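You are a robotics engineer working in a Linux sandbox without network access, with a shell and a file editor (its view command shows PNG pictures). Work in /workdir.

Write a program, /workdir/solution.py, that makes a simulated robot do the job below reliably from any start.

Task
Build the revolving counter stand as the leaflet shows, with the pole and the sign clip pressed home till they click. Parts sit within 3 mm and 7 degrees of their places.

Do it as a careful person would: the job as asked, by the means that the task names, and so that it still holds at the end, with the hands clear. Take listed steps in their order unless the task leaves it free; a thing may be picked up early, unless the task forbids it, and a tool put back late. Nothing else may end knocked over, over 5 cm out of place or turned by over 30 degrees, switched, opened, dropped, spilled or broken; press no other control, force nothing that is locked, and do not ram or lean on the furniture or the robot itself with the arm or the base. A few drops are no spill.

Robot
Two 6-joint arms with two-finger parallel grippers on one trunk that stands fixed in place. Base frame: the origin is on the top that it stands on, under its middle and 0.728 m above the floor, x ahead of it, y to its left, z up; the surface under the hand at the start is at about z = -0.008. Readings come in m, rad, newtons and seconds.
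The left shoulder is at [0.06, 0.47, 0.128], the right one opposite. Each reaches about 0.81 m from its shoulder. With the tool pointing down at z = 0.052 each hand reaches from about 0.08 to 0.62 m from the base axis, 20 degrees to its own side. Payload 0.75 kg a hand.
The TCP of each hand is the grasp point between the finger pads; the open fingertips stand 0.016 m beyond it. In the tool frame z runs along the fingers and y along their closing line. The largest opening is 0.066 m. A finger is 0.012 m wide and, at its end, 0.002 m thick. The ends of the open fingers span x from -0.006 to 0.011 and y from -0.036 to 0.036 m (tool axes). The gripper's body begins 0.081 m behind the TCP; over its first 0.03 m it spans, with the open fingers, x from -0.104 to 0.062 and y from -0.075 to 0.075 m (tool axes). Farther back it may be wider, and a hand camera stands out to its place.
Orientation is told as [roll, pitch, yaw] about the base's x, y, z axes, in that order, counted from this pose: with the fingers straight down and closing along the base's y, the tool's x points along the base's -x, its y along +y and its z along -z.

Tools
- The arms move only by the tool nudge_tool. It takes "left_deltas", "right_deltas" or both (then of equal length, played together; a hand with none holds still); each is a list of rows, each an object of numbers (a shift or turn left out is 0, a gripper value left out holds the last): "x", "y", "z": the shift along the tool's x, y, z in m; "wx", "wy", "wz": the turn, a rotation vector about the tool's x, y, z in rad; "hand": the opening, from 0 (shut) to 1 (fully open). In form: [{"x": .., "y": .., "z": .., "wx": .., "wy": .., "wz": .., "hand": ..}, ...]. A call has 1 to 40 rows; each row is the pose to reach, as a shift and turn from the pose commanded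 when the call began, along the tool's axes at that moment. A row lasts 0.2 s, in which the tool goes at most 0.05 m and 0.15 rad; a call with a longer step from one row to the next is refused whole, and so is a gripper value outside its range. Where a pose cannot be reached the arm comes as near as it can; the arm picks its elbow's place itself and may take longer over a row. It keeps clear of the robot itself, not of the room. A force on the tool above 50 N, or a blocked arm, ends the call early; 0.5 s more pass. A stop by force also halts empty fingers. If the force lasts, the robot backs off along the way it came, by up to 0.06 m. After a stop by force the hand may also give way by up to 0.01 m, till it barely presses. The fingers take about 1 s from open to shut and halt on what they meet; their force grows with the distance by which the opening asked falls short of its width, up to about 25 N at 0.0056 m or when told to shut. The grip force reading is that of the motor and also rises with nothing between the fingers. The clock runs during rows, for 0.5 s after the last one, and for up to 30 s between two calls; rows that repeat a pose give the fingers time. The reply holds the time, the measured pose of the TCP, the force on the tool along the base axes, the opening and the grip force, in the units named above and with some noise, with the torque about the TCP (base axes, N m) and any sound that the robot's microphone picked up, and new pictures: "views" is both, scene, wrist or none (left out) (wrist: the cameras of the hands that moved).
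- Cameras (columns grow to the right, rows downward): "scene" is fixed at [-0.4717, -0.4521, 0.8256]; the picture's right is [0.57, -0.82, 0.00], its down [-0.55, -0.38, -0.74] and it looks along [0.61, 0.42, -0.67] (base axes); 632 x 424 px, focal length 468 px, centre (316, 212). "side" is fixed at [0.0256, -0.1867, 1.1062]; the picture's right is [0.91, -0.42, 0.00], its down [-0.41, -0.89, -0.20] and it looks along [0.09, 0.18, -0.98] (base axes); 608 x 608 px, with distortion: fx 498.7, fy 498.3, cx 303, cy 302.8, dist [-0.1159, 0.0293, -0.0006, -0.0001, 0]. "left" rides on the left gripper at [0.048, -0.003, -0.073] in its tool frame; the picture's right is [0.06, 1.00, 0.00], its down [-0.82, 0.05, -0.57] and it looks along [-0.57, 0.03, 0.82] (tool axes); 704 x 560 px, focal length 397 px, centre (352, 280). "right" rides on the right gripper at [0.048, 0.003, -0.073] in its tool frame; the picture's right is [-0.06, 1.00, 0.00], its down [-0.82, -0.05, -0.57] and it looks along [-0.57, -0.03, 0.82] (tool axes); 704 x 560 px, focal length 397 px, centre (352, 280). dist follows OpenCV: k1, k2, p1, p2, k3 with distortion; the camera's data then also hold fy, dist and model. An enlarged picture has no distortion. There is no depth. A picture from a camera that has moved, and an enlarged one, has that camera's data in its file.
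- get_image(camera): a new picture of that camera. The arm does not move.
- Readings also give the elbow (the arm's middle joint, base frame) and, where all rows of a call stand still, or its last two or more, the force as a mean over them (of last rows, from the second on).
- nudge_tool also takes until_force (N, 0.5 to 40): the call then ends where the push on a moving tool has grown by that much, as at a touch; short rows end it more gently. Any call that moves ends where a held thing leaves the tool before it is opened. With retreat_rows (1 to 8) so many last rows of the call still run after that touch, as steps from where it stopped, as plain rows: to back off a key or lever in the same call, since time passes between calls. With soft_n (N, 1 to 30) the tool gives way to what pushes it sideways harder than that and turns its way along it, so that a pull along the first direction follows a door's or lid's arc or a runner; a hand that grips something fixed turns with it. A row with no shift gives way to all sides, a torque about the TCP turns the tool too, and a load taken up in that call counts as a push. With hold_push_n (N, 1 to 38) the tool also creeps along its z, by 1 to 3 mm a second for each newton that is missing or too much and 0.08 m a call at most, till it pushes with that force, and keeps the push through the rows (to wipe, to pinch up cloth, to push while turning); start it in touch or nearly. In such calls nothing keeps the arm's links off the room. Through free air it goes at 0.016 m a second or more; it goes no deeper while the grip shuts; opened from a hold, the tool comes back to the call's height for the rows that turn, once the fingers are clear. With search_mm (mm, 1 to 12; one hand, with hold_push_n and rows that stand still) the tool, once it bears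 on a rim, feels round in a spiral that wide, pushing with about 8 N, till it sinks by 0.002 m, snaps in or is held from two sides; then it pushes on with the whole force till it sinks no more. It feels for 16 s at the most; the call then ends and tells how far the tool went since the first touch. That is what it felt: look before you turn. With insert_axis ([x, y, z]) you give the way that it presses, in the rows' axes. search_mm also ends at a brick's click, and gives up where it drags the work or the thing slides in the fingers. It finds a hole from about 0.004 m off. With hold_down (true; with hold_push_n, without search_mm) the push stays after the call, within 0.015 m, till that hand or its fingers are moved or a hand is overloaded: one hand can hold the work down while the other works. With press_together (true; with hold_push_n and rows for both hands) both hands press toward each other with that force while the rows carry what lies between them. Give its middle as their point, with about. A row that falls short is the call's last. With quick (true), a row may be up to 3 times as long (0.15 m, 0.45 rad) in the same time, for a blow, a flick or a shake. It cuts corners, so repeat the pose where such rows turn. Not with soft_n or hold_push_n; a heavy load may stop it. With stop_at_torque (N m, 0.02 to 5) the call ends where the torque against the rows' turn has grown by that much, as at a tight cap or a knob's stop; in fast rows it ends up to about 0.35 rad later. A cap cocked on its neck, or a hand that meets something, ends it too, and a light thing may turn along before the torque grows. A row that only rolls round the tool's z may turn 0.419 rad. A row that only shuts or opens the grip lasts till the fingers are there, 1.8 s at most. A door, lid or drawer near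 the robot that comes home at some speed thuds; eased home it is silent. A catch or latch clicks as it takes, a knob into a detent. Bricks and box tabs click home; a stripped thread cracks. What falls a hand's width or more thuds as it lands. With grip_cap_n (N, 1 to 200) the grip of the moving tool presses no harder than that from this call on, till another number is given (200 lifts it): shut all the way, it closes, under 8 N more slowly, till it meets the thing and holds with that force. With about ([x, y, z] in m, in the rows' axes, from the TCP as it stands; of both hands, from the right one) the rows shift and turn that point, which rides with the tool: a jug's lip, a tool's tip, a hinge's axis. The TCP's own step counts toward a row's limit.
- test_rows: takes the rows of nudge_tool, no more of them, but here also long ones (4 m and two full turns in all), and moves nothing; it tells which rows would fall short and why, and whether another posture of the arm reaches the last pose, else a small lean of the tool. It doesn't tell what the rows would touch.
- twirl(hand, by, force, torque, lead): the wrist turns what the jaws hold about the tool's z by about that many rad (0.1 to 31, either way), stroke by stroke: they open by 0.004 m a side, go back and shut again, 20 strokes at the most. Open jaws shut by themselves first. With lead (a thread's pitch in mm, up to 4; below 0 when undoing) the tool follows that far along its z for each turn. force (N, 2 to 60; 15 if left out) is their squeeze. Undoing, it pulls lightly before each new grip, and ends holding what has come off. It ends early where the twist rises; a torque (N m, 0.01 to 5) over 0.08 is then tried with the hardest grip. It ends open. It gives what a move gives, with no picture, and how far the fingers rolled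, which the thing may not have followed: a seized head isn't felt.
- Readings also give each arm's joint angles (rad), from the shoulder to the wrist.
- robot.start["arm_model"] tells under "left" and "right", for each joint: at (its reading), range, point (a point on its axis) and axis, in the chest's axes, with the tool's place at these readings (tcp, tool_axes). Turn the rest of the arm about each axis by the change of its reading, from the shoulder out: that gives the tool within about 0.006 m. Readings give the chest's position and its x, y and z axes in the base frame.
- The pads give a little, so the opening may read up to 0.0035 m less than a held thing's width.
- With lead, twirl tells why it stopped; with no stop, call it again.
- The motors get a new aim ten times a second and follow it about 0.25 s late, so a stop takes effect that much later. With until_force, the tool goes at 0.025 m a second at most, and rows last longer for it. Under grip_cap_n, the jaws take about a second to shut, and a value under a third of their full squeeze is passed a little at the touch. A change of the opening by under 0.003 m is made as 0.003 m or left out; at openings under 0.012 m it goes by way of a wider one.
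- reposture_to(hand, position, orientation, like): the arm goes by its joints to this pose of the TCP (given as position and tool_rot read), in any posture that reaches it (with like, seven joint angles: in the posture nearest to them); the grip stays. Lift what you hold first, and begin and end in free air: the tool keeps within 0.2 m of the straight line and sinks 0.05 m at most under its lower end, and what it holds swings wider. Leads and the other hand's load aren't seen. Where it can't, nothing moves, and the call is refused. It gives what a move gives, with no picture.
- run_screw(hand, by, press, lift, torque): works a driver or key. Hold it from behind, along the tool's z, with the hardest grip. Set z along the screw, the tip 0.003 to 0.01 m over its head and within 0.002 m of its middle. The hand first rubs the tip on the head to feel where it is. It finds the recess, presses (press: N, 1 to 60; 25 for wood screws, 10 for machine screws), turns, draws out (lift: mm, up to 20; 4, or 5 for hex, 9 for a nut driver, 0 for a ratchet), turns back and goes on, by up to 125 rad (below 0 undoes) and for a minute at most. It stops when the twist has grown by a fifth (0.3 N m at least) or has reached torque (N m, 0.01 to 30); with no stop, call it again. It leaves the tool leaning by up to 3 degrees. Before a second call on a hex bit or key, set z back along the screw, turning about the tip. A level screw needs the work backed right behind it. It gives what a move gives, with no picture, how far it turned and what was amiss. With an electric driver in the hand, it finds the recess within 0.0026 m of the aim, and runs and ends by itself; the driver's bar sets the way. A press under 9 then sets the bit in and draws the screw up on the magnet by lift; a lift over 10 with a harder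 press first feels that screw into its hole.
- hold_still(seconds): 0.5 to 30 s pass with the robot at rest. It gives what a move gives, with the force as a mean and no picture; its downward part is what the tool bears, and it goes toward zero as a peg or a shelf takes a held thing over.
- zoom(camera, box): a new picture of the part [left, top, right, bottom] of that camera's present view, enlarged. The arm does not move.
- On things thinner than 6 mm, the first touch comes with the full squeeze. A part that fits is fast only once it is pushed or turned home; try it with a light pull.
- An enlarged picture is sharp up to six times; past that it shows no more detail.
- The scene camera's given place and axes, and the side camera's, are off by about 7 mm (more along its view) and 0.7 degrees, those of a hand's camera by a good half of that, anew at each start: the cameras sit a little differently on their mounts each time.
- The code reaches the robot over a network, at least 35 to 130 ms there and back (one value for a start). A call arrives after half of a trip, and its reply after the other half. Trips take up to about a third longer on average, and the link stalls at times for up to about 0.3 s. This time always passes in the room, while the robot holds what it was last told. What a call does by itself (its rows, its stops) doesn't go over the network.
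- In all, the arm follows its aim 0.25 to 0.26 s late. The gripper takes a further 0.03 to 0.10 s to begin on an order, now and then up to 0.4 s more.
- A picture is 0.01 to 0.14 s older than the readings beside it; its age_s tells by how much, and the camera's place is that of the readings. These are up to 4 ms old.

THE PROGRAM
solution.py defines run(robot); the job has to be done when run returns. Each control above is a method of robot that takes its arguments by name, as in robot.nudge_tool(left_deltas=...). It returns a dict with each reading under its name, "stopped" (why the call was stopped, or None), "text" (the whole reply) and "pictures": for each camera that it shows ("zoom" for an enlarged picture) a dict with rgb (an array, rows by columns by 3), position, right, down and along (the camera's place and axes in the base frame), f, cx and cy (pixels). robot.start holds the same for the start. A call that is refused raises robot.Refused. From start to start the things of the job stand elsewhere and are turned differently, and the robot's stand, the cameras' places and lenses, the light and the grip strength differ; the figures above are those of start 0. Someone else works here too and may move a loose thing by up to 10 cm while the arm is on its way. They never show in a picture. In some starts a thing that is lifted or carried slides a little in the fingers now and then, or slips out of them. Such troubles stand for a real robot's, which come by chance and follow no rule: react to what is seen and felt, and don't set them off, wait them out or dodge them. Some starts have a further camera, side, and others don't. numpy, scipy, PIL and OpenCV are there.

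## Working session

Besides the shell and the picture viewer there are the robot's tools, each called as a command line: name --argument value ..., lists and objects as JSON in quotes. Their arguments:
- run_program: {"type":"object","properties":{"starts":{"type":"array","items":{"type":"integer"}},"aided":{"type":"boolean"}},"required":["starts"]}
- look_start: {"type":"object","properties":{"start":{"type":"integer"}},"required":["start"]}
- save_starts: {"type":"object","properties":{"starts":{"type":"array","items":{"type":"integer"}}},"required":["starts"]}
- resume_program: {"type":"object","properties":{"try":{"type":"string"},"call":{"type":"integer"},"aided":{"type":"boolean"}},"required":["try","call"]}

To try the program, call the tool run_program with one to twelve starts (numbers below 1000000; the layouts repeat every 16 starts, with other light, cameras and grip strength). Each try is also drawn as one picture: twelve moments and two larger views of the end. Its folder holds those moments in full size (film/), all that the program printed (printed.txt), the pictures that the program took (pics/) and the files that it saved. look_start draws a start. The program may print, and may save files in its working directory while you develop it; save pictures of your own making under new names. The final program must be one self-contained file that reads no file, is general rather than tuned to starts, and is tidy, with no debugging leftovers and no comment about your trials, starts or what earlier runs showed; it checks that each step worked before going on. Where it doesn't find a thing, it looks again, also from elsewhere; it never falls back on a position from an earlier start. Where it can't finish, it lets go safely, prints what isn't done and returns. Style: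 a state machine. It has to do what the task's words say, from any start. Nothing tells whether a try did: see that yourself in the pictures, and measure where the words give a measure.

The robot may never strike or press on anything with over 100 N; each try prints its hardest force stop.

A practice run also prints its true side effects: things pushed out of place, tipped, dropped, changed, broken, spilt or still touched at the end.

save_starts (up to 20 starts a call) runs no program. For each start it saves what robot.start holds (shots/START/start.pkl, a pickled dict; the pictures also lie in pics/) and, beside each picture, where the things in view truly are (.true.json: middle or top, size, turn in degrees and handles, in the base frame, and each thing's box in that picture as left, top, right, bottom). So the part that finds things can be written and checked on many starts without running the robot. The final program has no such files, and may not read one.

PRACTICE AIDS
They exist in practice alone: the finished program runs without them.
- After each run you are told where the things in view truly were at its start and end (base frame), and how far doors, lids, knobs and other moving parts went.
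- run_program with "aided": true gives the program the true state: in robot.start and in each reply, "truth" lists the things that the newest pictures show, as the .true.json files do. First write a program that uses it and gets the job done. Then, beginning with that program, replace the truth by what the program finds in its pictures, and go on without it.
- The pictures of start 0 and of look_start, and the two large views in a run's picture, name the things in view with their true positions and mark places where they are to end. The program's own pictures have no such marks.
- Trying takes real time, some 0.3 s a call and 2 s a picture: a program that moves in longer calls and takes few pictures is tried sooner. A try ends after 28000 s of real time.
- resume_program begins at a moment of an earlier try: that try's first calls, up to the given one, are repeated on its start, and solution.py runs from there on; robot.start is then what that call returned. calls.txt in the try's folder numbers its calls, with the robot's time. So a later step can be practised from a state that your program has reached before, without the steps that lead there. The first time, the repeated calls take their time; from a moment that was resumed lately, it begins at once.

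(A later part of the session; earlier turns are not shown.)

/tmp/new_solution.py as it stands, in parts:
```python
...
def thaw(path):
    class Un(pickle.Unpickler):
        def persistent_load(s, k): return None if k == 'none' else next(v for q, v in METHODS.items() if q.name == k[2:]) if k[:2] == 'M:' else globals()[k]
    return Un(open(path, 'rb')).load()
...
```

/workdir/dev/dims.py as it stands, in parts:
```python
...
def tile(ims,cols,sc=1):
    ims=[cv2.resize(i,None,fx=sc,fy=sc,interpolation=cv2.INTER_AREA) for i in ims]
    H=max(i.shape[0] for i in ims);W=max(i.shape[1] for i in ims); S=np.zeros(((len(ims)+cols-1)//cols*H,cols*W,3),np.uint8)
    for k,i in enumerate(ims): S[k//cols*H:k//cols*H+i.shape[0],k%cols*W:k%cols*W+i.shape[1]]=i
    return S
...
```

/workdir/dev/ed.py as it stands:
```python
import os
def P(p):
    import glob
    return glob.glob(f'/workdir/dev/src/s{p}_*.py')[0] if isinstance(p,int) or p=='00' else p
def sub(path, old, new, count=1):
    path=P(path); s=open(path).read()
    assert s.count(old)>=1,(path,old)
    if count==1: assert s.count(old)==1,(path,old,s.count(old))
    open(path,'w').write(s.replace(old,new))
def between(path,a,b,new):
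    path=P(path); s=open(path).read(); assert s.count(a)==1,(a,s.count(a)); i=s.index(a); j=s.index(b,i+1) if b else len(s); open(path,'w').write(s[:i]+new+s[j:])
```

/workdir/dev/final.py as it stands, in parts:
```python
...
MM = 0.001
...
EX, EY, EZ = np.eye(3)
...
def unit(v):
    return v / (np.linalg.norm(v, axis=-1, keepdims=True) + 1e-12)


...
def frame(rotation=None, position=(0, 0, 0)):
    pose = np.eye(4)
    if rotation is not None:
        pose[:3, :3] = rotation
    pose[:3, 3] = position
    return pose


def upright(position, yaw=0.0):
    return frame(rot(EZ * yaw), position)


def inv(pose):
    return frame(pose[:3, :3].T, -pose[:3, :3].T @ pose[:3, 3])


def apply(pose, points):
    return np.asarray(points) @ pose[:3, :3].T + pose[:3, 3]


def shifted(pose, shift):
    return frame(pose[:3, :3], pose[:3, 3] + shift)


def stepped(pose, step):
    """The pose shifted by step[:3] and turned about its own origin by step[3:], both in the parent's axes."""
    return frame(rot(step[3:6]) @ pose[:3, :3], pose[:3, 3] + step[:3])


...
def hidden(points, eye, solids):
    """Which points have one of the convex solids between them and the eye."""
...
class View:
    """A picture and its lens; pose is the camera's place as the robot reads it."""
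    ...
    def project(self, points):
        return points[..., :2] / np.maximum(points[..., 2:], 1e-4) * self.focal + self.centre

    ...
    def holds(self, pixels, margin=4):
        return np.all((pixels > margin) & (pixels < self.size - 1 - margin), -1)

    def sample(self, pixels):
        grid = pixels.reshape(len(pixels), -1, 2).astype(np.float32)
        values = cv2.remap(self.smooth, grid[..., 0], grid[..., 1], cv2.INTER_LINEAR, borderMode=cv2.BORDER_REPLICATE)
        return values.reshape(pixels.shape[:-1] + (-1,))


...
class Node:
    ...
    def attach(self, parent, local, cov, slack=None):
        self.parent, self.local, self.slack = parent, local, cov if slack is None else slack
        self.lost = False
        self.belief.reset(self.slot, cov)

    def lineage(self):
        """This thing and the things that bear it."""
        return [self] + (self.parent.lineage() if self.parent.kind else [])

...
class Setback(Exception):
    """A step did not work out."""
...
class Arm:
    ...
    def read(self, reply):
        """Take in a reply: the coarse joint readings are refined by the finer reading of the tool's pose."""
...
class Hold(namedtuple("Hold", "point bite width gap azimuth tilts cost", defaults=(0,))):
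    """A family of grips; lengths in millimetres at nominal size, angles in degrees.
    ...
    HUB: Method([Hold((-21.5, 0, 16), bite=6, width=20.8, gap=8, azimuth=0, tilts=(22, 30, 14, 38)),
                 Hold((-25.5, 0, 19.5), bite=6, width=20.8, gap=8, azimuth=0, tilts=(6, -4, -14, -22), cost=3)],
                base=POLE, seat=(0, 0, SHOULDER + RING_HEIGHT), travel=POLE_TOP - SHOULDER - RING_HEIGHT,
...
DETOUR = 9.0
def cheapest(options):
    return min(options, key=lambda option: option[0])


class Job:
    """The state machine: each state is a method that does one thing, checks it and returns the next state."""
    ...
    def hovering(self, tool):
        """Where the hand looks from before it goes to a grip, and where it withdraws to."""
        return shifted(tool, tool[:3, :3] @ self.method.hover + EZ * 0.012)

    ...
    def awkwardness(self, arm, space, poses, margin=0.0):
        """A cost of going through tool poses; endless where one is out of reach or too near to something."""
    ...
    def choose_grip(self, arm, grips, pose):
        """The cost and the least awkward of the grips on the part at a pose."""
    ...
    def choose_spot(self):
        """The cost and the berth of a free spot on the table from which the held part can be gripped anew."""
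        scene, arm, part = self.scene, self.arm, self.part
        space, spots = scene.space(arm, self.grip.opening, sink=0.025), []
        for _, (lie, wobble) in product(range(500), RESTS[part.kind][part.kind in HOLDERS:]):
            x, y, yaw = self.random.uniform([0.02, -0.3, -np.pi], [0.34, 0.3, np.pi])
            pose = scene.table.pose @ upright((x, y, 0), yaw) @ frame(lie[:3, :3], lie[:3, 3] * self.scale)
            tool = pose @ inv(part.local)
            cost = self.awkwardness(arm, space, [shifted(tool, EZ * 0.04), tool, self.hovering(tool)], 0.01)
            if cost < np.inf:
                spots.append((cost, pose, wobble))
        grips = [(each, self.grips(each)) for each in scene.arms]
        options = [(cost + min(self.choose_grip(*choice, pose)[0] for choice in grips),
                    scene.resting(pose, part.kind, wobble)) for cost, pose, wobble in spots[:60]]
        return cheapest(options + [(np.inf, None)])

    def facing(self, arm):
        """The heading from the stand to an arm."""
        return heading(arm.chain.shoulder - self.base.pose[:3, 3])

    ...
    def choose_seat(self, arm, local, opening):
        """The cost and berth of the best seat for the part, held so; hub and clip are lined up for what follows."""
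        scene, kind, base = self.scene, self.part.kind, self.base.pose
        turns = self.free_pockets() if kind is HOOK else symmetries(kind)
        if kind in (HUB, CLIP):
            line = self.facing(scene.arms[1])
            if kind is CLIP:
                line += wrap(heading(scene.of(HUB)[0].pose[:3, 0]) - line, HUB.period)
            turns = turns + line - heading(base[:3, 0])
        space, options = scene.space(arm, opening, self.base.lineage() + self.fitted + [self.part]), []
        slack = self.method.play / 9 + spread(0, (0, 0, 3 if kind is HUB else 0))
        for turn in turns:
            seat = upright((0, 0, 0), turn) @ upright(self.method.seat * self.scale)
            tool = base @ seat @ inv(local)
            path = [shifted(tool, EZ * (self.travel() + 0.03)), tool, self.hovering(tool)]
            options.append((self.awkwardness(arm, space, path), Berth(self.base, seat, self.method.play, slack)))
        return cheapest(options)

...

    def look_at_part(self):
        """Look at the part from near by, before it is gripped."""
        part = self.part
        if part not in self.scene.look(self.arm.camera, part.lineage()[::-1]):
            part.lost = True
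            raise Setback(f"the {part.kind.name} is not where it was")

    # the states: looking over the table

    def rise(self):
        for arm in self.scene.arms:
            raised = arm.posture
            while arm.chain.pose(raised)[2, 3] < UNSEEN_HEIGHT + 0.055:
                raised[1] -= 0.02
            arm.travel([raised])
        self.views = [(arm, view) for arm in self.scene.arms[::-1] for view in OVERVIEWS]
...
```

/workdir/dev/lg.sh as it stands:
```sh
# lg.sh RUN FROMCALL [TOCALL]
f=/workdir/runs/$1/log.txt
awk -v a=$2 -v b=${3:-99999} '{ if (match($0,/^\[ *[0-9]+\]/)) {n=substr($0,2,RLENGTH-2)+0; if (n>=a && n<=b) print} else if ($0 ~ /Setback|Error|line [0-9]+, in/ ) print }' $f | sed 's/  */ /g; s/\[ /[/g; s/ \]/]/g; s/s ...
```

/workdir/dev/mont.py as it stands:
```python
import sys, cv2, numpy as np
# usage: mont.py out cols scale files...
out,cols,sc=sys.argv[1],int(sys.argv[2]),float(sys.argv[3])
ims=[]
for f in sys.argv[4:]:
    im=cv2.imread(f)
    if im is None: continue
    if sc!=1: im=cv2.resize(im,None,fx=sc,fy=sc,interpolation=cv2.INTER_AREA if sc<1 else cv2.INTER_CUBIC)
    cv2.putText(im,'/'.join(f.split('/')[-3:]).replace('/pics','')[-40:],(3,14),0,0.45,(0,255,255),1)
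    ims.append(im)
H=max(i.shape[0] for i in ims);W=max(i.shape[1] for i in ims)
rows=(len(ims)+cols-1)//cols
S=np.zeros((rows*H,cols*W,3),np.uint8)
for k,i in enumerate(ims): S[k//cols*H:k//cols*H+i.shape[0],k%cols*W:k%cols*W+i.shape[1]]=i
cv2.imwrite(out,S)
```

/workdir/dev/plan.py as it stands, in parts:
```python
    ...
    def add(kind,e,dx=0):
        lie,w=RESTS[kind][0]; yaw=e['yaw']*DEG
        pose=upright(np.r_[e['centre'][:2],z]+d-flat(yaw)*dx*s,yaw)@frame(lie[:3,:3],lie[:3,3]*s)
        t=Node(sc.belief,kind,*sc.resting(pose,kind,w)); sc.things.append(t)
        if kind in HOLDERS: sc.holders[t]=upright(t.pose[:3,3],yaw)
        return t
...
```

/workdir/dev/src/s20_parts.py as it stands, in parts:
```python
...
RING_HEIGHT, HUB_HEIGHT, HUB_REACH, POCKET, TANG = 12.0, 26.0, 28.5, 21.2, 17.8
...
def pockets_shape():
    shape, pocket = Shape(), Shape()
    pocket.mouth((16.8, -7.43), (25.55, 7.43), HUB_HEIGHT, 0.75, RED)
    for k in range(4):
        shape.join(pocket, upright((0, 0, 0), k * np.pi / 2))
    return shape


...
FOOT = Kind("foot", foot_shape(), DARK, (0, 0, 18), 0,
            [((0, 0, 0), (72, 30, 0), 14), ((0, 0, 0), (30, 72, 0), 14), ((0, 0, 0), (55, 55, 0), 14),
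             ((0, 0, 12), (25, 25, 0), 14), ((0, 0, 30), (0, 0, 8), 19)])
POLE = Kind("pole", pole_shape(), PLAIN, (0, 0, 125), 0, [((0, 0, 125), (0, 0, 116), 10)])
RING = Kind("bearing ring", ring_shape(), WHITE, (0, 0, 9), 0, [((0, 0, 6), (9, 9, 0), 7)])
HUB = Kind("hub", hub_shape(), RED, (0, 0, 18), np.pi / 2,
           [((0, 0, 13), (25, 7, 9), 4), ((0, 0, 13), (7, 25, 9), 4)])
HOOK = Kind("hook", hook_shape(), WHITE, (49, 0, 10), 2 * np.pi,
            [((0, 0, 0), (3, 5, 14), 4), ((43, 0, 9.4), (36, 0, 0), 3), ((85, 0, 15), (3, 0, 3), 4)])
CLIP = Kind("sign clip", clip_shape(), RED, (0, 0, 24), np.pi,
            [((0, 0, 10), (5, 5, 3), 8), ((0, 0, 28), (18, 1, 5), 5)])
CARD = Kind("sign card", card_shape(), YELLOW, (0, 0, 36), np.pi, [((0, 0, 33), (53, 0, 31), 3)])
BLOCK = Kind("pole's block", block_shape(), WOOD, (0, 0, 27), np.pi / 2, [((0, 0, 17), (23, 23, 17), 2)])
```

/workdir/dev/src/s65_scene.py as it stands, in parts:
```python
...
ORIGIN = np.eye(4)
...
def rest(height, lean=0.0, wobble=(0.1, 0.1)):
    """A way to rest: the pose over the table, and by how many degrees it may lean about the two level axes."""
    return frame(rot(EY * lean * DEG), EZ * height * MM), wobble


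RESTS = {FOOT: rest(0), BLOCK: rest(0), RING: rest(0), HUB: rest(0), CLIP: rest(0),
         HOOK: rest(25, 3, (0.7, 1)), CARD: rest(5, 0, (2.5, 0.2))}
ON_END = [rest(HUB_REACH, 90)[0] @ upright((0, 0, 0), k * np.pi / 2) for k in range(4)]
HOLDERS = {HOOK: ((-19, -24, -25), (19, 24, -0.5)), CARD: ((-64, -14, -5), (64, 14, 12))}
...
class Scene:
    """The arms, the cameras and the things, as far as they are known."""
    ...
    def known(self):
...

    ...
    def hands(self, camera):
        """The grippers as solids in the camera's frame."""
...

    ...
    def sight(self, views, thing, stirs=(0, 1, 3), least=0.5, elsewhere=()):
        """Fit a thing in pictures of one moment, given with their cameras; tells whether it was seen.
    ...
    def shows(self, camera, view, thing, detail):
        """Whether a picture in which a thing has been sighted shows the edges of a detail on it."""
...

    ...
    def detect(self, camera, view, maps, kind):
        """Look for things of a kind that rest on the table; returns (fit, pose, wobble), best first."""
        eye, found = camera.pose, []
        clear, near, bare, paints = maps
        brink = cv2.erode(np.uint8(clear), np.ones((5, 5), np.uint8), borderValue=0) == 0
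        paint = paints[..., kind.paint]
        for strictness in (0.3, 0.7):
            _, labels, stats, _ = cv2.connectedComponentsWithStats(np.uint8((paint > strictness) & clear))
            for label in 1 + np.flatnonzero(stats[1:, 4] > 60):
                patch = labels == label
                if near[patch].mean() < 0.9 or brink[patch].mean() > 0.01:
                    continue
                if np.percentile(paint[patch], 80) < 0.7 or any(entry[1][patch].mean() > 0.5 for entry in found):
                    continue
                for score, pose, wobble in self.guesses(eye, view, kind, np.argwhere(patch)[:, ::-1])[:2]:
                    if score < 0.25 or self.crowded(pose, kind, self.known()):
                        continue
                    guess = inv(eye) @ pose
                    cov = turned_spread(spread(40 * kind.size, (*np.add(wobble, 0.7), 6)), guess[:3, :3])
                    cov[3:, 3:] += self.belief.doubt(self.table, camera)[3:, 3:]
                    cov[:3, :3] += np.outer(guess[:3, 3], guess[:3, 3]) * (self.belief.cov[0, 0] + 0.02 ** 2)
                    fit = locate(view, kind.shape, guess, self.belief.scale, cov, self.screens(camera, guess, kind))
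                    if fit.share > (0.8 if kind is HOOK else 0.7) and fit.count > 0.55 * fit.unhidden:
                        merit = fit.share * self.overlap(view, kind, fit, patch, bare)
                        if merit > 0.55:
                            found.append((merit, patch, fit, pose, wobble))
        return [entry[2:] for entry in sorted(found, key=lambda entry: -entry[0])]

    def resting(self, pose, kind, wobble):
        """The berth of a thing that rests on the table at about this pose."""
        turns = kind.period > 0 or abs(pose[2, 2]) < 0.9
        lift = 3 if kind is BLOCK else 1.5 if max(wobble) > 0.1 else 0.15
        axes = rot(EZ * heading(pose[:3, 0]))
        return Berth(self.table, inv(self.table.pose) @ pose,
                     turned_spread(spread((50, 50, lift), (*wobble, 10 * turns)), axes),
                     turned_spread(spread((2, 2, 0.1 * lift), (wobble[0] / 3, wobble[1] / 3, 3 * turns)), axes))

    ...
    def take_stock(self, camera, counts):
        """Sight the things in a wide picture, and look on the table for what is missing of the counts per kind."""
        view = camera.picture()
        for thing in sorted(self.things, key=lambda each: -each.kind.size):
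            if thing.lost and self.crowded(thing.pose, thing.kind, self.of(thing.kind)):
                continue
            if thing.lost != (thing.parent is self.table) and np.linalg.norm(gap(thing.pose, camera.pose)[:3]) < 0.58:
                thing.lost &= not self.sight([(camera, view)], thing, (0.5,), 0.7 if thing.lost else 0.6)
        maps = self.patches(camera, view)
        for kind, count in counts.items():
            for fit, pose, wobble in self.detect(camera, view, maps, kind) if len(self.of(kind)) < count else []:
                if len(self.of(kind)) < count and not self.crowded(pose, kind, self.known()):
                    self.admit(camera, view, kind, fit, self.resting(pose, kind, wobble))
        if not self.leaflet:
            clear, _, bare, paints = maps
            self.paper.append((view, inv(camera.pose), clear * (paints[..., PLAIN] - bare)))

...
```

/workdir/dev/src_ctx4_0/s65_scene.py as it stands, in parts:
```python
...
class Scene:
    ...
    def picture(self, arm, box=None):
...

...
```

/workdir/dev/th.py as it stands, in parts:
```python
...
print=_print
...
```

```bash
cd /workdir/dev; python3 - <<'E'
from ed import *
sub('00', '''def stepped(pose, step):''', '''def sized(pose, scale):
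    return frame(pose[:3, :3], pose[:3, 3] * scale)


def stepped(pose, step):''')
sub(65, 'returns (fit, pose, wobble), best', 'returns (fit, pose), best')
sub(65, 'for score, pose, wobble in self.guesses', 'for score, pose in self.guesses')
sub(65, '(*np.add(wobble, 0.7), 6)', '(*np.add(RESTS[kind][1], 0.7), 6)')
sub(65, 'found.append((merit, patch, fit, pose, wobble))', 'found.append((merit, patch, fit, pose))')
sub(65, '''    def resting(self, pose, kind, wobble):
        """The berth of a thing that rests on the table at about this pose."""
        turns = kind.period > 0 or abs(pose[2, 2]) < 0.9
''', '''    def resting(self, pose, kind):
        """The berth of a thing that rests on the table at about this pose."""
        wobble, turns = RESTS[kind][1], kind.period > 0
''')
sub(65, 'for fit, pose, wobble in self.detect', 'for fit, pose in self.detect')
sub(65, 'self.resting(pose, kind, wobble))', 'self.resting(pose, kind))')
sub(65, '''ON_END = [''', '''UPSIDE_DOWN = rest(HUB_HEIGHT, 180)[0]
ON_END = [''')
between(70, '        for _, (lie, wobble) in product', '    def facing', '''        for _, lie in product(range(500), [ORIGIN] + ON_END * (part.kind is HUB)):
            x, y, yaw = self.random.uniform([0.02, -0.3, -np.pi], [0.34, 0.3, np.pi])
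            pose = scene.table.pose @ upright((x, y, 0), yaw) @ sized(lie, self.scale)
            tool = pose @ inv(part.local)
            cost = self.awkwardness(arm, space, [shifted(tool, EZ * 0.04), tool, self.hovering(tool)], 0.01)
            if cost < np.inf:
                spots.append((cost + DETOUR * (lie is not ORIGIN), pose))
        grips = [(each, self.grips(each)) for each in scene.arms]
        options = [(cost + min(self.choose_grip(*choice, pose)[0] for choice in grips), scene.resting(pose, part.kind))
                   for cost, pose in spots[:80]]
        return cheapest(options + [(np.inf, None)])

''')
between(70, '    def look_at_part', '    # the states: looking over', '''    def look_at_part(self):
        """Look at the part from near by, before it is gripped; only then is it plain which way up the hub is."""
        scene, part, camera = self.scene, self.part, self.arm.camera
        view = camera.picture()
        if not [scene.sight([(camera, view)], thing) for thing in part.lineage()[::-1]][-1]:
            part.lost = True
            raise Setback(f"the {part.kind.name} is not where it was")
        if part.kind is HUB and part.pose[2, 2] > 0.9 and not scene.shows(camera, view, part, pockets_shape()):
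            part.attach(*scene.resting(part.pose @ sized(UPSIDE_DOWN, self.scale), HUB))
            raise Setback("the hub lies upside down")

''')
sub(68, '''tilts=(6, -4, -14, -22), cost=3)],''', '''tilts=(6, -4, -14, -22), cost=3),
                 Hold((-21.5, 0, 16), bite=6, width=20.8, gap=8, azimuth=180, tilts=(-38, -44, -50), cost=8),
                 Hold((-21.5, 0, 10), bite=6, width=20.8, gap=8, azimuth=180, tilts=(-132, -126, -138), cost=20)],''')
E
grep -n "\[2, 2\]" src/*.py; sed -n 92,110p src/s65_scene.py; cat plan.py
```

```text
src/s40_chain.py:75:        q[3:] = heading(rest[:, 2]), np.arccos(np.clip(rest[2, 2], -1, 1)), np.arctan2(rest[2, 1], -rest[2, 0])
src/s65_scene.py:106:        if thing is None and kind in HOLDERS and (camera.pose @ pose)[2, 2] > 0.9:
src/s65_scene.py:170:            if owner.kind in HOLDERS and owner.parent is self.table and owner.local[2, 2] > 0.9:
src/s70_job.py:302:        if part.kind is HUB and part.pose[2, 2] > 0.9 and not scene.shows(camera, view, part, pockets_shape()):
        return [solid for arm in self.arms
                for solid in moved_solids(finger_shape(arm.opening).screens, inv(camera.pose) @ arm.pose)]

    def screens(self, camera, pose, kind, thing=None):
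        """The solids that may hide a thing at this pose in the camera's frame."""
        scale, back, solids = self.belief.scale, inv(camera.pose), self.hands(camera)
        spot = apply(pose, kind.mark * scale)
        for other in self.known():
            centre = apply(back @ other.pose, other.kind.mark * scale)
            nearest = spot * np.clip(centre @ spot / (spot @ spot), 0, 1)
            if other is not thing and np.linalg.norm(centre - nearest) < 0.6 * (kind.size + other.kind.size):
                solids += [(normals, offsets + 0.7 * MM)
                           for normals, offsets in moved_solids(other.kind.shape.solids, back @ other.pose, scale)]
        holders = [(back @ place, *HOLDERS[owner.kind]) for owner, place in self.holders.items()]
        if thing is None and kind in HOLDERS and (camera.pose @ pose)[2, 2] > 0.9:
            holders.append((pose, *HOLDERS[kind]))
        for place, low, high in holders:
            holder = Shape()
            holder.block(low, high)
"""plan.py [jitter] : dry-run the planner on the true layouts"""
import pickle,json,glob,sys,time,numpy as np
np.set_printoptions(precision=2,suppress=True,linewidth=200)
exec(open('final.py').read())
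def truth(n):
    T={}
    for f in glob.glob(f'/workdir/shots/{n}/**/*.true.json',recursive=True):
        for e in json.load(open(f))['things']: T[(e['name'],tuple(e['centre']))]=e
    return list(T.values())
def teleport(self,corners,opening=None,**k):
    self.motors=np.array(corners[-1]); self.opening=self.opening if opening is None else opening
Arm.travel=teleport
Scene.sight_fingers=lambda *a:None
def world(n,rng,jit):
    class R: start=pickle.load(open(f'/workdir/shots/{n}/start.pkl','rb'))
    job=Job(R); sc=job.scene; T=truth(n); g=lambda name:[e for e in T if e['name']==name]
    s=sc.belief.scale=g('stand pole')[0]['size'][2]/0.25 if not jit else rng.uniform(.92,1.075)
    d=np.r_[rng.uniform(-1,1,2)*jit,0]; z=g('cast stand foot')[0]['foot_top_z'][0]+rng.uniform(-1,1)*jit*0.7; sc.table.local[2,3]=z
    def add(kind,e,dx=0):
        lie,w=RESTS[kind][0]; yaw=e['yaw']*DEG
        pose=upright(np.r_[e['centre'][:2],z]+d-flat(yaw)*dx*s,yaw)@frame(lie[:3,:3],lie[:3,3]*s)
        t=Node(sc.belief,kind,*sc.resting(pose,kind,w)); sc.things.append(t)
        if kind in HOLDERS: sc.holders[t]=upright(t.pose[:3,3],yaw)
        return t
    add(FOOT,g('cast stand foot')[0]); b=add(BLOCK,g('stand pole')[0]); add(RING,g('bearing ring')[0]); add(HUB,g('hook hub')[0])
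    for e in g('display hook'): add(HOOK,e,0.0423)
    add(CLIP,g('sign clip')[0]); add(CARD,g('sign card')[0])
    sc.things.append(Node(sc.belief,POLE,b,upright(EZ*5*MM),spread(1,1)))
    e=g('leaflet')[0]; nrm=flat(e['yaw']*DEG+np.pi/2); t=e['centre']-nrm*e['size'][1]/2+d; size=e['size'][0]/LEAFLET_WIDTH
    board=upright((t[0],t[1],z),heading(nrm))@frame(rot(EY*LEAFLET_LEAN)); half=np.array([0.1,LEAFLET_WIDTH*size/2+0.01,LEAFLET_LENGTH*size/2+0.005])
    sc.leaflet=[lump(board,half*[1,0,1],half,0.004)]
    for a in sc.arms: a.motors=a.reach([job.overview(a,0.2,50,0,0)])[0]
    return job
def tilt_of(grip): return round(float(np.degrees(np.arccos(-grip[2,2]))))
def dry(job):
    out=[]; n=0
    while len(job.fitted)<9:
        n+=1
        if n>40: raise Setback('LOOP')
        try:
            job.choose(); st=job.choose_hand()
            if st!=job.turn_hub: job.tried.append(job.grip); job.go(job.arm,job.hovering(job.part.pose@job.grip.pose),job.grip.opening)
        except Setback as e:
            job.setbacks+=1; out.append('SETB'+str(e)[:2])
            if job.setbacks>=PATIENCE: raise
            continue
        if st==job.turn_hub:
            space=job.scene.space(job.arm,0.0,job.hooks())
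            c,h,t=cheapest([(job.awkwardness(job.arm,space,job.pushing(h,t))+2*t,h,t) for h,t in product(job.hooks(),np.array([20,32,42,52])*DEG)])
            if len(job.hooks())==1 or c==np.inf: out.append('turn%d%s'%(round(t/DEG),'!!' if c==np.inf else ''))
            job.go(job.arm,job.pushing(h,t)[0],0.0)
            job.base.local=stepped(job.base.local,np.r_[0,0,0,EZ*job.hub_turn()]); continue
        arm,part,g=job.arm,job.part,job.grip; c=job.choose_grip(arm,job.grips(arm),part.pose)[0]
        neg=arm.motors[4]<0
        arm.motors=arm.reach([part.pose@g.pose],arm.motors)[0]; arm.opening=g.width; job.hold()
        arm.motors=arm.reach([shifted(arm.pose,EZ*k*0.01) for k in range(1,6)],arm.motors)[-1]
        (cost,job.berth),job.offset=job.choose_seat(arm,part.local,g.opening),np.zeros(3)
        out.append('%s:%s%d%s%s(%.0f)'%(part.kind.name.split()[-1][:2],arm.side[0],tilt_of(g.pose),'-' if neg else '','W' if g.cost>=8 else '',c))
        if cost>DETOUR and part.kind in (RING,HUB,CLIP):
            t=time.time(); job.change_grip(); job.go(arm,job.aim(0.04)[0]); out[-1]+='STAGE%s%.0fs'%(job.place()[:2,3].round(2),time.time()-t)
            arm.motors=arm.reach([job.aim(0)[0]],arm.motors)[0]; arm.held=None; arm.opening=g.opening; part.attach(*job.berth)
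            arm.motors=arm.reach([job.hovering(arm.pose)],arm.motors)[0]; yield out; continue
        if cost>DETOUR: out[-1]+='SEAT%.0f'%cost
        job.go(arm,job.aim(job.travel()+0.028)[0]); job.stand_by()
        if len(job.cameras)<2: out[-1]+='NOWIT'
        arm.motors=arm.reach([job.aim(0)[0]],arm.motors)[0]; arm.held=None; arm.opening=g.opening
        part.attach(*job.berth); job.fitted.append(part); job.tried,job.setbacks=[],0
        o=job.scene.other(arm); cl=job.scene.space(o,FULL_OPENING).clearance(o.motors)
        arm.motors=arm.reach([job.hovering(arm.pose)],arm.motors)[0]; cl=min(cl,job.scene.space(o,FULL_OPENING).clearance(o.motors))
        if cl<0.02: out[-1]+='CLOSE%.0f'%(cl*1e3)
        yield out
if __name__=='__main__':
    jit=float(sys.argv[1]) if len(sys.argv)>1 else 0
    for n in (map(int,sys.argv[3:]) if sys.argv[3:] else range(16)):
        job=world(n,np.random.default_rng(n+100*int(sys.argv[2]) if len(sys.argv)>2 else n),jit); out=[]; t0=time.time()
        try:
            for out in dry(job): pass
            msg=''
        except Setback as e: msg='SETBACK '+str(e)+' '+job.part.kind.name
        print(n,' '.join(out),msg,'%.0fs'%(time.time()-t0),flush=True)
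```

```bash
cd /workdir/dev; python3 - <<'E'
from ed import *
sub(65, ' and (camera.pose @ pose)[2, 2] > 0.9:', ':')
sub(65, ' and owner.local[2, 2] > 0.9:', ':')
sub('plan.py', 'lie,w=RESTS[kind][0];', 'lie,w=RESTS[kind]; lie=UPSIDE_DOWN if kind is HUB and os.environ.get("FLIP") else lie;')
sub('plan.py', 'sc.resting(pose,kind,w)', 'sc.resting(pose,kind)')
sub('plan.py', 'import pickle,', 'import os,pickle,')
sub('plan.py', 'while len(job.fitted)<9:', 'while len(job.fitted)<int(os.environ.get("N",9)):')
E
cat build.py; python3 build.py; export OMP_NUM_THREADS=1 OPENBLAS_NUM_THREADS=1; (FLIP=1 N=3 python3 plan.py 0 0 0 1 2 3 4 5 6 7 > /tmp/a.txt 2>&1 &  FLIP=1 N=3 python3 plan.py 0 0 8 9 10 11 12 13 14 15 >/tmp/b.txt 2>&1; wait); cat /tmp/a.txt /tmp/b.txt
```

```text
import glob,sys,os
os.chdir(os.path.dirname(os.path.abspath(__file__)))
src=''.join(open(f).read() for f in sorted(glob.glob('src/s*.py')))
open('final.py','w').write(src)
extra=''.join(open(f).read() for f in sys.argv[1:] if f!='final')
open('../solution.py','w').write(src if 'final' in sys.argv else src+extra+open('debug.py').read())
compile(open('../solution.py').read(),'solution.py','exec'); print(len(src.splitlines()),'lines')
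2180 lines
0 po:l3(1) ri:l22(2) hu:l132W(35)STAGE[0.17 0.27]7s hu:l30(3)  8s
1 po:l3(1) ri:l22(2) hu:l132W(34)STAGE[0.31 0.27]7s hu:l30(3)  8s
2 po:l3(1) ri:l22(2) hu:l126W(32)  2s
3 po:l3(1) ri:l12(3) SETBth hu:l138W(36)STAGE[0.16 0.29]4s hu:l30(3)  6s
4 po:l3(1) ri:l22(2) hu:l132W(34)STAGE[0.15 0.29]7s hu:l30(3)  8s
5 po:l3(1) ri:l22(2) hu:l132W(34)STAGE[0.05 0.27]6s hu:l30(3)  8s
6 po:l3(1) ri:l22(2) hu:l132W(34)STAGE[0.05 0.25]4s hu:l30(3)  5s
7 po:l3(1) ri:l22(2) hu:l132W(32)STAGE[0.07 0.23]5s hu:l30(3)  6s
8 po:l10(2) ri:l22(2) hu:l132W(33)STAGE[0.1  0.19]7s hu:l30(3)  8s
9 po:l3(1) ri:l22(2) hu:l126W(31)  2s
10 po:l10(2) ri:l22(2) hu:l132W(34)STAGE[0.06 0.22]7s hu:l30(3)  8s
11 po:l3(1) ri:l22(3) hu:l126W(31)  2s
12 po:l3(1) ri:l22(2) hu:l126W(33)  1s
13 po:l3(1) ri:l22(2) hu:l132W(36)STAGE[0.17 0.27]7s hu:l30(3)  8s
14 po:l3(1) ri:l22(2) hu:l132W(35)STAGE[0.05 0.27]5s hu:l30(3)  7s
15 po:l3(1) ri:l22(2) hu:l126W(32)  2s
```

```bash
cd /workdir/dev; python3 - <<'E'
from ed import *
sub(70, '''        scene, kind, base = self.scene, self.part.kind, self.base.pose
        turns =''', '''        scene, kind, base = self.scene, self.part.kind, self.base.pose
        if local[2, 2] > 0:
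            return np.inf, None
        turns =''')
E
cat > flip_tail.py <<'E'


# ================================================================ FAULT INJECTION (practice only)
STEPS = (POLE, RING, HUB, HOOK)
FLIP = dict(stage=0)
_shows0, _carry0 = Scene.shows, Job.carry
def _shows(self, *a):
    if FLIP['stage'] == 0: FLIP['stage'] = 1; return False
    return _shows0(self, *a)
def _carry(self):
    if self.part.kind is HUB and FLIP['stage'] == 1 and self.part.local[2, 2] < 0:
        FLIP['stage'] = 2; return self.change_grip
    return _carry0(self)
Scene.shows, Job.carry = _shows, _carry
E
python3 build.py flip_tail.py
```

```text
2182 lines
```

run_program --starts '[2,5,9]' --aided true

```text
start 2: the program ran to its end; ended at 375 s after 262 calls; force stops 0; side effects: none; picture: runs/035_start2/film.png
truly, at the start (base frame, m): cast stand foot middle [0.179, 0.067, 0.018], turned -81.0 degrees; bearing ring middle [0.135, 0.202, -0.001], turned -100.0 degrees; hook hub middle [0.074, 0.293, 0.006], turned -48.0 degrees; display hook middle [0.096, -0.158, 0.019], turned 0.0 degrees; display hook middle [0.096, -0.208, 0.019], turned 0.0 degrees; display hook middle [0.096, -0.257, 0.019], turned 0.0 degrees; display hook middle [0.097, -0.307, 0.019], turned 0.0 degrees; sign card middle [0.251, -0.272, 0.032], turned -90.0 degrees; stand pole middle [0.262, 0.238, 0.127], turned -90.0 degrees; sign clip middle [0.239, -0.094, 0.012], turned -110.0 degrees; leaflet middle [0.41, -0.336, 0.136], turned -84.0 degrees; carton of carded spares middle [0.541, 0.529, 0.04], turned -94.0 degrees
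truly, at the end (base frame, m): cast stand foot middle [0.179, 0.067, 0.018], turned -81.0 degrees; bearing ring middle [0.178, 0.067, 0.193], turned -70.0 degrees; hook hub middle [0.179, 0.066, 0.213], turned 168.0 degrees; display hook middle [0.165, 0.003, 0.225], turned -102.0 degrees; display hook middle [0.096, -0.208, 0.019], turned 0.0 degrees; display hook middle [0.096, -0.257, 0.019], turned 0.0 degrees; display hook middle [0.097, -0.307, 0.019], turned 0.0 degrees; sign card middle [0.251, -0.272, 0.032], turned -90.0 degrees; stand pole middle [0.179, 0.067, 0.14], turned -117.0 degrees; sign clip middle [0.239, -0.094, 0.012], turned -110.0 degrees; leaflet middle [0.41, -0.336, 0.136], turned -84.0 degrees
[107] Setback: the hub lies upside down
[165] Setback: the hub lies upside down
[262] The stand is built.

start 5: the program ran to its end; ended at 341 s after 253 calls; force stops 0; side effects: none; picture: runs/035_start5/film.png
truly, at the start (base frame, m): cast stand foot middle [0.193, 0.031, 0.02], turned -128.0 degrees; bearing ring middle [0.123, 0.24, 0.002], turned -73.0 degrees; hook hub middle [0.1, 0.316, 0.009], turned -51.0 degrees; display hook middle [0.077, -0.158, 0.02], turned -5.0 degrees; display hook middle [0.073, -0.202, 0.02], turned -5.0 degrees; display hook middle [0.069, -0.247, 0.02], turned -5.0 degrees; display hook middle [0.065, -0.292, 0.02], turned -5.0 degrees; sign card middle [0.226, -0.279, 0.032], turned -95.0 degrees; stand pole middle [0.283, 0.228, 0.118], turned -95.0 degrees; sign clip middle [0.184, -0.127, 0.014], turned -79.0 degrees; leaflet middle [0.43, -0.136, 0.135], turned -98.0 degrees
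truly, at the end (base frame, m): cast stand foot middle [0.193, 0.031, 0.02], turned -128.0 degrees; bearing ring middle [0.193, 0.031, 0.179], turned -42.0 degrees; hook hub middle [0.193, 0.031, 0.196], turned 167.0 degrees; display hook middle [0.179, -0.027, 0.206], turned -103.0 degrees; display hook middle [0.073, -0.202, 0.02], turned -5.0 degrees; display hook middle [0.069, -0.247, 0.02], turned -5.0 degrees; display hook middle [0.065, -0.292, 0.02], turned -5.0 degrees; sign card middle [0.226, -0.279, 0.032], turned -95.0 degrees; stand pole middle [0.193, 0.031, 0.13], turned -119.0 degrees; sign clip middle [0.184, -0.127, 0.014], turned -79.0 degrees; leaflet middle [0.43, -0.136, 0.135], turned -98.0 degrees
[101] Setback: the hub lies upside down
[156] Setback: the hub lies upside down
[253] The stand is built.

start 9: the program ran to its end; ended at 1282 s after 641 calls; force stops 0; side effects: none; picture: runs/035_start9/film.png
truly, at the start (base frame, m): cast stand foot middle [0.199, 0.068, 0.026], turned -80.0 degrees; bearing ring middle [0.052, 0.27, 0.005], turned -63.0 degrees; hook hub middle [0.213, 0.401, 0.013], turned -69.0 degrees; display hook middle [0.11, -0.123, 0.026], turned 3.0 degrees; display hook middle [0.113, -0.174, 0.026], turned 3.0 degrees; display hook middle [0.116, -0.225, 0.026], turned 3.0 degrees; display hook middle [0.119, -0.277, 0.026], turned 3.0 degrees; sign card middle [0.27, -0.231, 0.04], turned -87.0 degrees; stand pole middle [0.252, 0.279, 0.138], turned -87.0 degrees; sign clip middle [0.263, -0.095, 0.019], turned -83.0 degrees; leaflet middle [0.479, -0.074, 0.134], turned -74.0 degrees
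truly, at the end (base frame, m): cast stand foot middle [0.199, 0.068, 0.026], turned -80.0 degrees; bearing ring middle [0.052, 0.27, 0.005], turned -63.0 degrees; hook hub middle [0.213, 0.401, 0.013], turned -69.0 degrees; display hook middle [0.11, -0.123, 0.026], turned 3.0 degrees; display hook middle [0.113, -0.174, 0.026], turned 3.0 degrees; display hook middle [0.116, -0.225, 0.026], turned 3.0 degrees; display hook middle [0.119, -0.277, 0.026], turned 3.0 degrees; sign card middle [0.27, -0.231, 0.04], turned -87.0 degrees; stand pole middle [0.199, 0.068, 0.152], turned -118.0 degrees; sign clip middle [0.263, -0.095, 0.019], turned -83.0 degrees
[640] The bearing ring is not to be found.
[641] Not fitted: bearing ring, hub, hook
```

```bash
cd /workdir/dev; R=../runs/035_start9; bash lg.sh 035_start9 0 40 | grep -v "sur " | head -20; grep -n "ring" $R/log.txt | head -5; ls $R/p0*.jpg | head -14 | tr '\n' ' '; python3 mont.py m.png 4 0.55 $R/v006.jpg $R/v007.jpg $R/v008.jpg $R/v009.jpg $R/p006.jpg $R/p007.jpg $R/p008.jpg $R/p009.jpg
```

```text
[11] v005 r foot REJECTED 0.59 merit 0.59 n 60/221
[11] NOT SEEN foot 0 of 1 [0.59] max 0.59
[26] == find 
1481:[640] PRINT The bearing ring is not to be found.
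1484:[641] PRINT Not fitted: bearing ring, hub, hook
../runs/035_start9/p003.jpg ../runs/035_start9/p004.jpg ../runs/035_start9/p005.jpg ../runs/035_start9/p006.jpg ../runs/035_start9/p007.jpg ../runs/035_start9/p008.jpg ../runs/035_start9/p009.jpg ../runs/035_start9/p010.jpg ../runs/035_start9/p011.jpg ../runs/035_start9/p012.jpg ../runs/035_start9/p013.jpg ../runs/035_start9/p014.jpg ../runs/035_start9/p015.jpg ../runs/035_start9/p016.jpg 
```

View /workdir/dev/m.png

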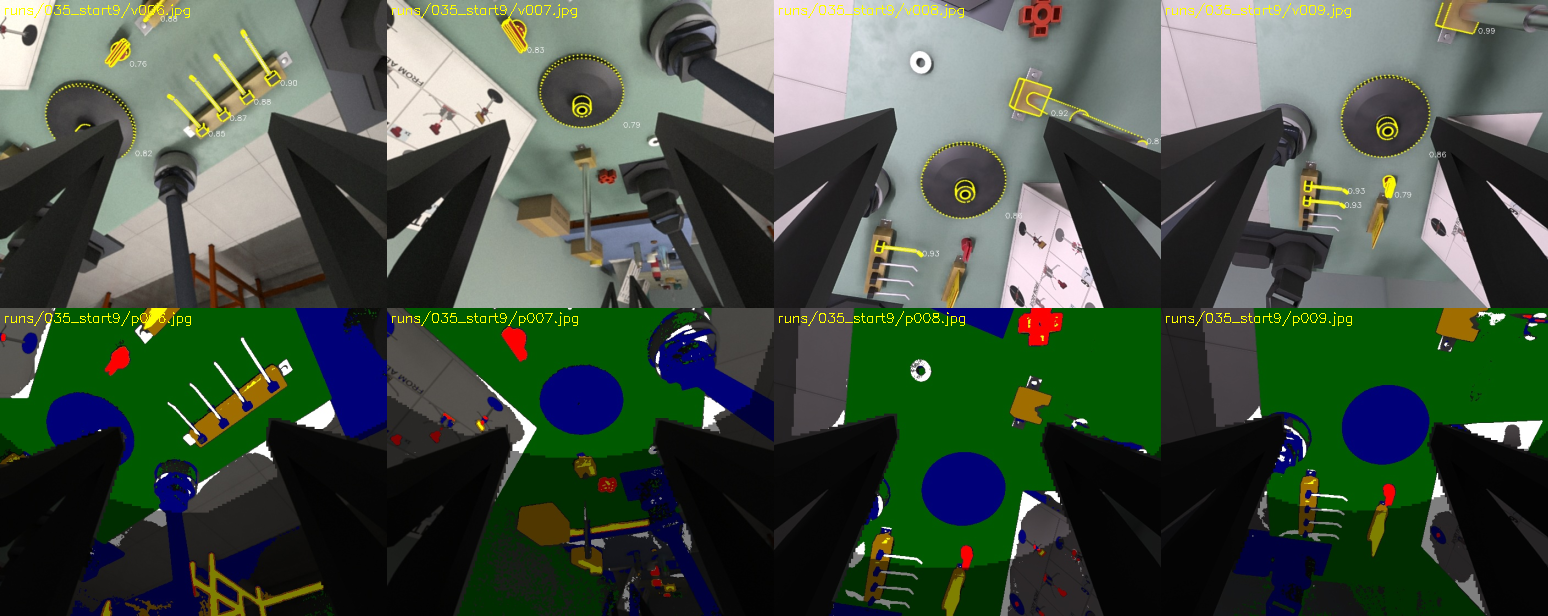

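```bash
cd /workdir; ls shots | wc -l; ls shots | sort -n | tr '\n' ' '; ls shots/3 shots/3/pics; head -c 900 shots/3/pics/*scene.true.json; df -h /workdir | tail -1
```

```text
16
0 1 2 3 4 5 6 7 8 9 10 11 12 13 14 15 shots/3:
pics
start.pkl

shots/3/pics:
000_left.json
000_left.png
000_left.true.json
000_right.json
000_right.png
000_right.true.json
000_scene.json
000_scene.png
000_scene.true.json
000_side.json
000_side.png
000_side.true.json
{"time_s": 0.0, "things": [{"name": "cast stand foot", "centre": [0.132, 0.137, 0.015], "size": [0.171, 0.171, 0.05], "yaw": -94.0, "tilt": 0, "foot_top_z": [-0.01, 0.041], "box": [216, 221, 281, 273]}, {"name": "bearing ring", "centre": [0.036, 0.291, -0.004], "size": [0.032, 0.032, 0.012], "yaw": -119.0, "tilt": 0, "foot_top_z": [-0.01, 0.002], "box": [178, 228, 190, 240]}, {"name": "hook hub", "centre": [0.161, 0.297, 0.003], "size": [0.057, 0.057, 0.026], "yaw": -42.0, "tilt": 0, "foot_top_z": [-0.01, 0.016], "box": [208, 198, 230, 219]}, {"name": "display hook", "centre": [0.076, -0.095, 0.016], "size": [0.098, 0.018, 0.039], "yaw": -1.0, "tilt": 3, "foot_top_z": [-0.006, 0.038], "box": [274, 292, 308, 321]}, {"name": "display hook", "centre": [0.076, -0.143, 0.016], "size": [0.098, 0.018, 0.039], "yaw": -1.0, "tilt": 3, "foot_top_z": [-0.006, 0.038], "box": [288, 304, 321, 334]}, {/dev/vda        252G   16G   66G  20% /
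```

save_starts --starts '[5000,5001,5002,5003,5004,5005,5006,5007,5008,5009,5010,5011,5012,5013,5014,5015,5016,5017,5018,5019]'

```text
shots/5000: start.pkl, pics/000_scene.true.json, pics/000_right.true.json, pics/000_left.true.json, pics/000_side.true.json
shots/5001: start.pkl, pics/000_scene.true.json, pics/000_right.true.json, pics/000_left.true.json, pics/000_side.true.json
shots/5002: start.pkl, pics/000_scene.true.json, pics/000_right.true.json, pics/000_left.true.json, pics/000_side.true.json
shots/5003: start.pkl, pics/000_scene.true.json, pics/000_right.true.json, pics/000_left.true.json, pics/000_side.true.json
shots/5004: start.pkl, pics/000_scene.true.json, pics/000_right.true.json, pics/000_left.true.json, pics/000_side.true.json
shots/5005: start.pkl, pics/000_scene.true.json, pics/000_right.true.json, pics/000_left.true.json, pics/000_side.true.json
shots/5006: start.pkl, pics/000_scene.true.json, pics/000_right.true.json, pics/000_left.true.json, pics/000_side.true.json
shots/5007: start.pkl, pics/000_scene.true.json, pics/000_right.true.json, pics/000_left.true.json, pics/000_side.true.json
shots/5008: start.pkl, pics/000_scene.true.json, pics/000_right.true.json, pics/000_left.true.json, pics/000_side.true.json
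shots/5009: start.pkl, pics/000_scene.true.json, pics/000_right.true.json, pics/000_left.true.json, pics/000_side.true.json
shots/5010: start.pkl, pics/000_scene.true.json, pics/000_right.true.json, pics/000_left.true.json, pics/000_side.true.json
shots/5011: start.pkl, pics/000_scene.true.json, pics/000_right.true.json, pics/000_left.true.json, pics/000_side.true.json
shots/5012: start.pkl, pics/000_scene.true.json, pics/000_right.true.json, pics/000_left.true.json, pics/000_side.true.json
shots/5013: start.pkl, pics/000_scene.true.json, pics/000_right.true.json, pics/000_left.true.json, pics/000_side.true.json
shots/5014: start.pkl, pics/000_scene.true.json, pics/000_right.true.json, pics/000_left.true.json, pics/000_side.true.json
shots/5015: start.pkl, pics/000_scene.true.json, pics/000_right.true.json, pics/000_left.true.json, pics/000_side.true.json
shots/5016: start.pkl, pics/000_scene.true.json, pics/000_right.true.json, pics/000_left.true.json, pics/000_side.true.json
shots/5017: start.pkl, pics/000_scene.true.json, pics/000_right.true.json, pics/000_left.true.json, pics/000_side.true.json
shots/5018: start.pkl, pics/000_scene.true.json, pics/000_right.true.json, pics/000_left.true.json, pics/000_side.true.json
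shots/5019: start.pkl, pics/000_scene.true.json, pics/000_right.true.json, pics/000_left.true.json, pics/000_side.true.json
```

save_starts --starts '[5020,5021,5022,5023,5024,5025,5026,5027,5028,5029,5030,5031,5032,5033,5034,5035,5036,5037,5038,5039]'

```text
shots/5020: start.pkl, pics/000_scene.true.json, pics/000_right.true.json, pics/000_left.true.json, pics/000_side.true.json
shots/5021: start.pkl, pics/000_scene.true.json, pics/000_right.true.json, pics/000_left.true.json, pics/000_side.true.json
shots/5022: start.pkl, pics/000_scene.true.json, pics/000_right.true.json, pics/000_left.true.json, pics/000_side.true.json
shots/5023: start.pkl, pics/000_scene.true.json, pics/000_right.true.json, pics/000_left.true.json, pics/000_side.true.json
shots/5024: start.pkl, pics/000_scene.true.json, pics/000_right.true.json, pics/000_left.true.json, pics/000_side.true.json
shots/5025: start.pkl, pics/000_scene.true.json, pics/000_right.true.json, pics/000_left.true.json, pics/000_side.true.json
shots/5026: start.pkl, pics/000_scene.true.json, pics/000_right.true.json, pics/000_left.true.json, pics/000_side.true.json
shots/5027: start.pkl, pics/000_scene.true.json, pics/000_right.true.json, pics/000_left.true.json, pics/000_side.true.json
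shots/5028: start.pkl, pics/000_scene.true.json, pics/000_right.true.json, pics/000_left.true.json, pics/000_side.true.json
shots/5029: start.pkl, pics/000_scene.true.json, pics/000_right.true.json, pics/000_left.true.json, pics/000_side.true.json
shots/5030: start.pkl, pics/000_scene.true.json, pics/000_right.true.json, pics/000_left.true.json, pics/000_side.true.json
shots/5031: start.pkl, pics/000_scene.true.json, pics/000_right.true.json, pics/000_left.true.json, pics/000_side.true.json
shots/5032: start.pkl, pics/000_scene.true.json, pics/000_right.true.json, pics/000_left.true.json, pics/000_side.true.json
shots/5033: start.pkl, pics/000_scene.true.json, pics/000_right.true.json, pics/000_left.true.json, pics/000_side.true.json
shots/5034: start.pkl, pics/000_scene.true.json, pics/000_right.true.json, pics/000_left.true.json, pics/000_side.true.json
shots/5035: start.pkl, pics/000_scene.true.json, pics/000_right.true.json, pics/000_left.true.json, pics/000_side.true.json
shots/5036: start.pkl, pics/000_scene.true.json, pics/000_right.true.json, pics/000_left.true.json, pics/000_side.true.json
shots/5037: start.pkl, pics/000_scene.true.json, pics/000_right.true.json, pics/000_left.true.json, pics/000_side.true.json
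shots/5038: start.pkl, pics/000_scene.true.json, pics/000_right.true.json, pics/000_left.true.json, pics/000_side.true.json
shots/5039: start.pkl, pics/000_scene.true.json, pics/000_right.true.json, pics/000_left.true.json, pics/000_side.true.json
```

```bash
cd /workdir/dev; python3 build.py >/dev/null; cat > col.py <<'E'
"""colour statistics of the things in the recorded scan pictures"""
import os; os.environ['OMP_NUM_THREADS']=os.environ['OPENBLAS_NUM_THREADS']='1'
exec(open('th.py').read()); cv2.setNumThreads(1)
import glob,collections
ang=np.arange(12)*np.pi/6; circ=lambda r,z:np.c_[r*np.cos(ang),r*np.sin(ang),np.full(12,z)]*MM
PTS={FOOT:circ(60,15),RING:circ(12,12),HUB:circ(11.5,26),BLOCK:circ(18,35),CLIP:np.c_[np.linspace(-16,16,12),np.tile([3.5,-3.5],6),np.full(12,37)]*MM,
 HOOK:np.c_[np.linspace(25,75,12),np.zeros(12),np.full(12,9.4)]*MM,CARD:np.c_[np.linspace(-50,50,12),np.zeros(12),np.full(12,22)]*MM}
rows=[]
for d in sorted(sum((glob.glob(f'/workdir/runs/{a}*') for a in sys.argv[1:]),[])):
    try: start,log,_=pickle.load(open(d+'/rec.pkl','rb')); jf=sorted(glob.glob(d+'/job*.pkl'))[0]; N=int(jf[-7:-4]); job=thaw(jf); sc=job.scene; [a.read(start) for a in sc.arms]
    except Exception as e: continue
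    for i,(n,k,r) in enumerate(log[:min(N,60)],1):
        if 'left_position' in r:
            for a in sc.arms: a.read(r)
        if n!='get_image': continue
        cam=sc.arms[k['camera']=='right'].camera; p=r['pictures'][k['camera']]; view=View({**p,'rgb':cv2.imread(d+'/'+p['rgb'])[...,::-1].copy()})
        around=cv2.resize(cv2.medianBlur(np.uint8(view.smooth[::4, ::4]), 41), tuple(view.size))
        for t in sc.known():
            if t.kind not in PTS: continue
            P=apply(inv(cam.pose)@t.pose,PTS[t.kind]*sc.belief.scale); u=view.project(P)
            if not view.holds(u).all() or hidden(P,np.zeros(3),sc.hands(cam)).any() or np.linalg.norm(P[0])>0.55: continue
            if t.kind is CARD and abs(unit(apply(inv(t.pose),cam.pose[:3,3]))[1])<0.3: continue
            c=u.mean(0).astype(int)
            rows.append((d.split('start')[1]+k['camera'][0],t.kind.name,np.median(view.sample(u),0),around[c[1],c[0]].astype(float)))
pickle.dump(rows,open('/tmp/col.pkl','wb'))
E
python3 col.py 024 025 026 027 028 030 034 035; cat > col2.py <<'E'
import pickle,numpy as np,collections
np.set_printoptions(precision=2,suppress=True,linewidth=200)
rows=pickle.load(open('/tmp/col.pkl','rb')); G=collections.defaultdict(lambda:collections.defaultdict(list))
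for key,kind,c,a in rows:
    G[kind][key].append(c)
    if kind!='foot': G['table'][key].append(a)
hue=lambda c:np.log((c[[0,2]]+8)/(c[1]+8))
M={k:{key:np.median(v,0) for key,v in g.items()} for k,g in G.items()}
for k,g in M.items():
    H=np.array([hue(c) for key,c in g.items()]); R=np.array([hue(c)-hue(M['table'][key]) for key,c in g.items()]); L=np.array([c[1] for c in g.values()])
    print(k.ljust(13),len(H),'abs',H.mean(0),H.std(0),'r-b %.2f sd %.2f min %.2f'%(-np.diff(H).mean(),np.diff(H).std(),-np.diff(H).max()),'| rel',R.mean(0),R.std(0),'r-b %.2f sd %.2f'%(-np.diff(R).mean(),np.diff(R).std()),'mean min %.2f'%R.mean(1).min(),'| G',np.percentile(L,[0,50,100]).round())
E
python3 col2.py
```

```text
foot          128 abs [0.   0.01] [0.05 0.05] r-b -0.01 sd 0.07 min -0.21 | rel [0.12 0.14] [0.03 0.03] r-b -0.02 sd 0.04 mean min 0.06 | G [37. 58. 90.]
hook          90 abs [-0.01 -0.01] [0.04 0.05] r-b -0.01 sd 0.06 min -0.15 | rel [0.11 0.13] [0.03 0.03] r-b -0.02 sd 0.04 mean min 0.04 | G [129. 189. 248.]
table         128 abs [-0.12 -0.13] [0.05 0.06] r-b 0.01 sd 0.08 min -0.18 | rel [0. 0.] [0. 0.] r-b -0.00 sd 0.00 mean min 0.00 | G [ 92. 147. 214.]
sign clip     128 abs [ 0.8  -0.18] [0.19 0.2 ] r-b 0.98 sd 0.25 min 0.33 | rel [ 0.92 -0.05] [0.19 0.2 ] r-b 0.97 sd 0.24 mean min 0.15 | G [ 38.  60. 108.]
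sign card     15 abs [ 0.19 -1.09] [0.06 0.22] r-b 1.27 sd 0.21 min 0.97 | rel [ 0.32 -0.97] [0.06 0.24] r-b 1.29 sd 0.23 mean min -0.66 | G [ 59. 110. 148.]
pole's block  64 abs [ 0.2 -0.3] [0.08 0.12] r-b 0.50 sd 0.13 min 0.24 | rel [ 0.31 -0.18] [0.06 0.11] r-b 0.49 sd 0.11 mean min -0.14 | G [ 85. 124. 183.]
bearing ring  69 abs [ 0.   -0.02] [0.03 0.04] r-b 0.02 sd 0.04 min -0.10 | rel [0.12 0.11] [0.04 0.05] r-b 0.01 sd 0.06 mean min 0.04 | G [103. 242. 255.]
hub           64 abs [ 0.67 -0.11] [0.28 0.2 ] r-b 0.78 sd 0.41 min 0.20 | rel [0.79 0.02] [0.27 0.2 ] r-b 0.77 sd 0.40 mean min 0.14 | G [ 38. 110. 196.]
```

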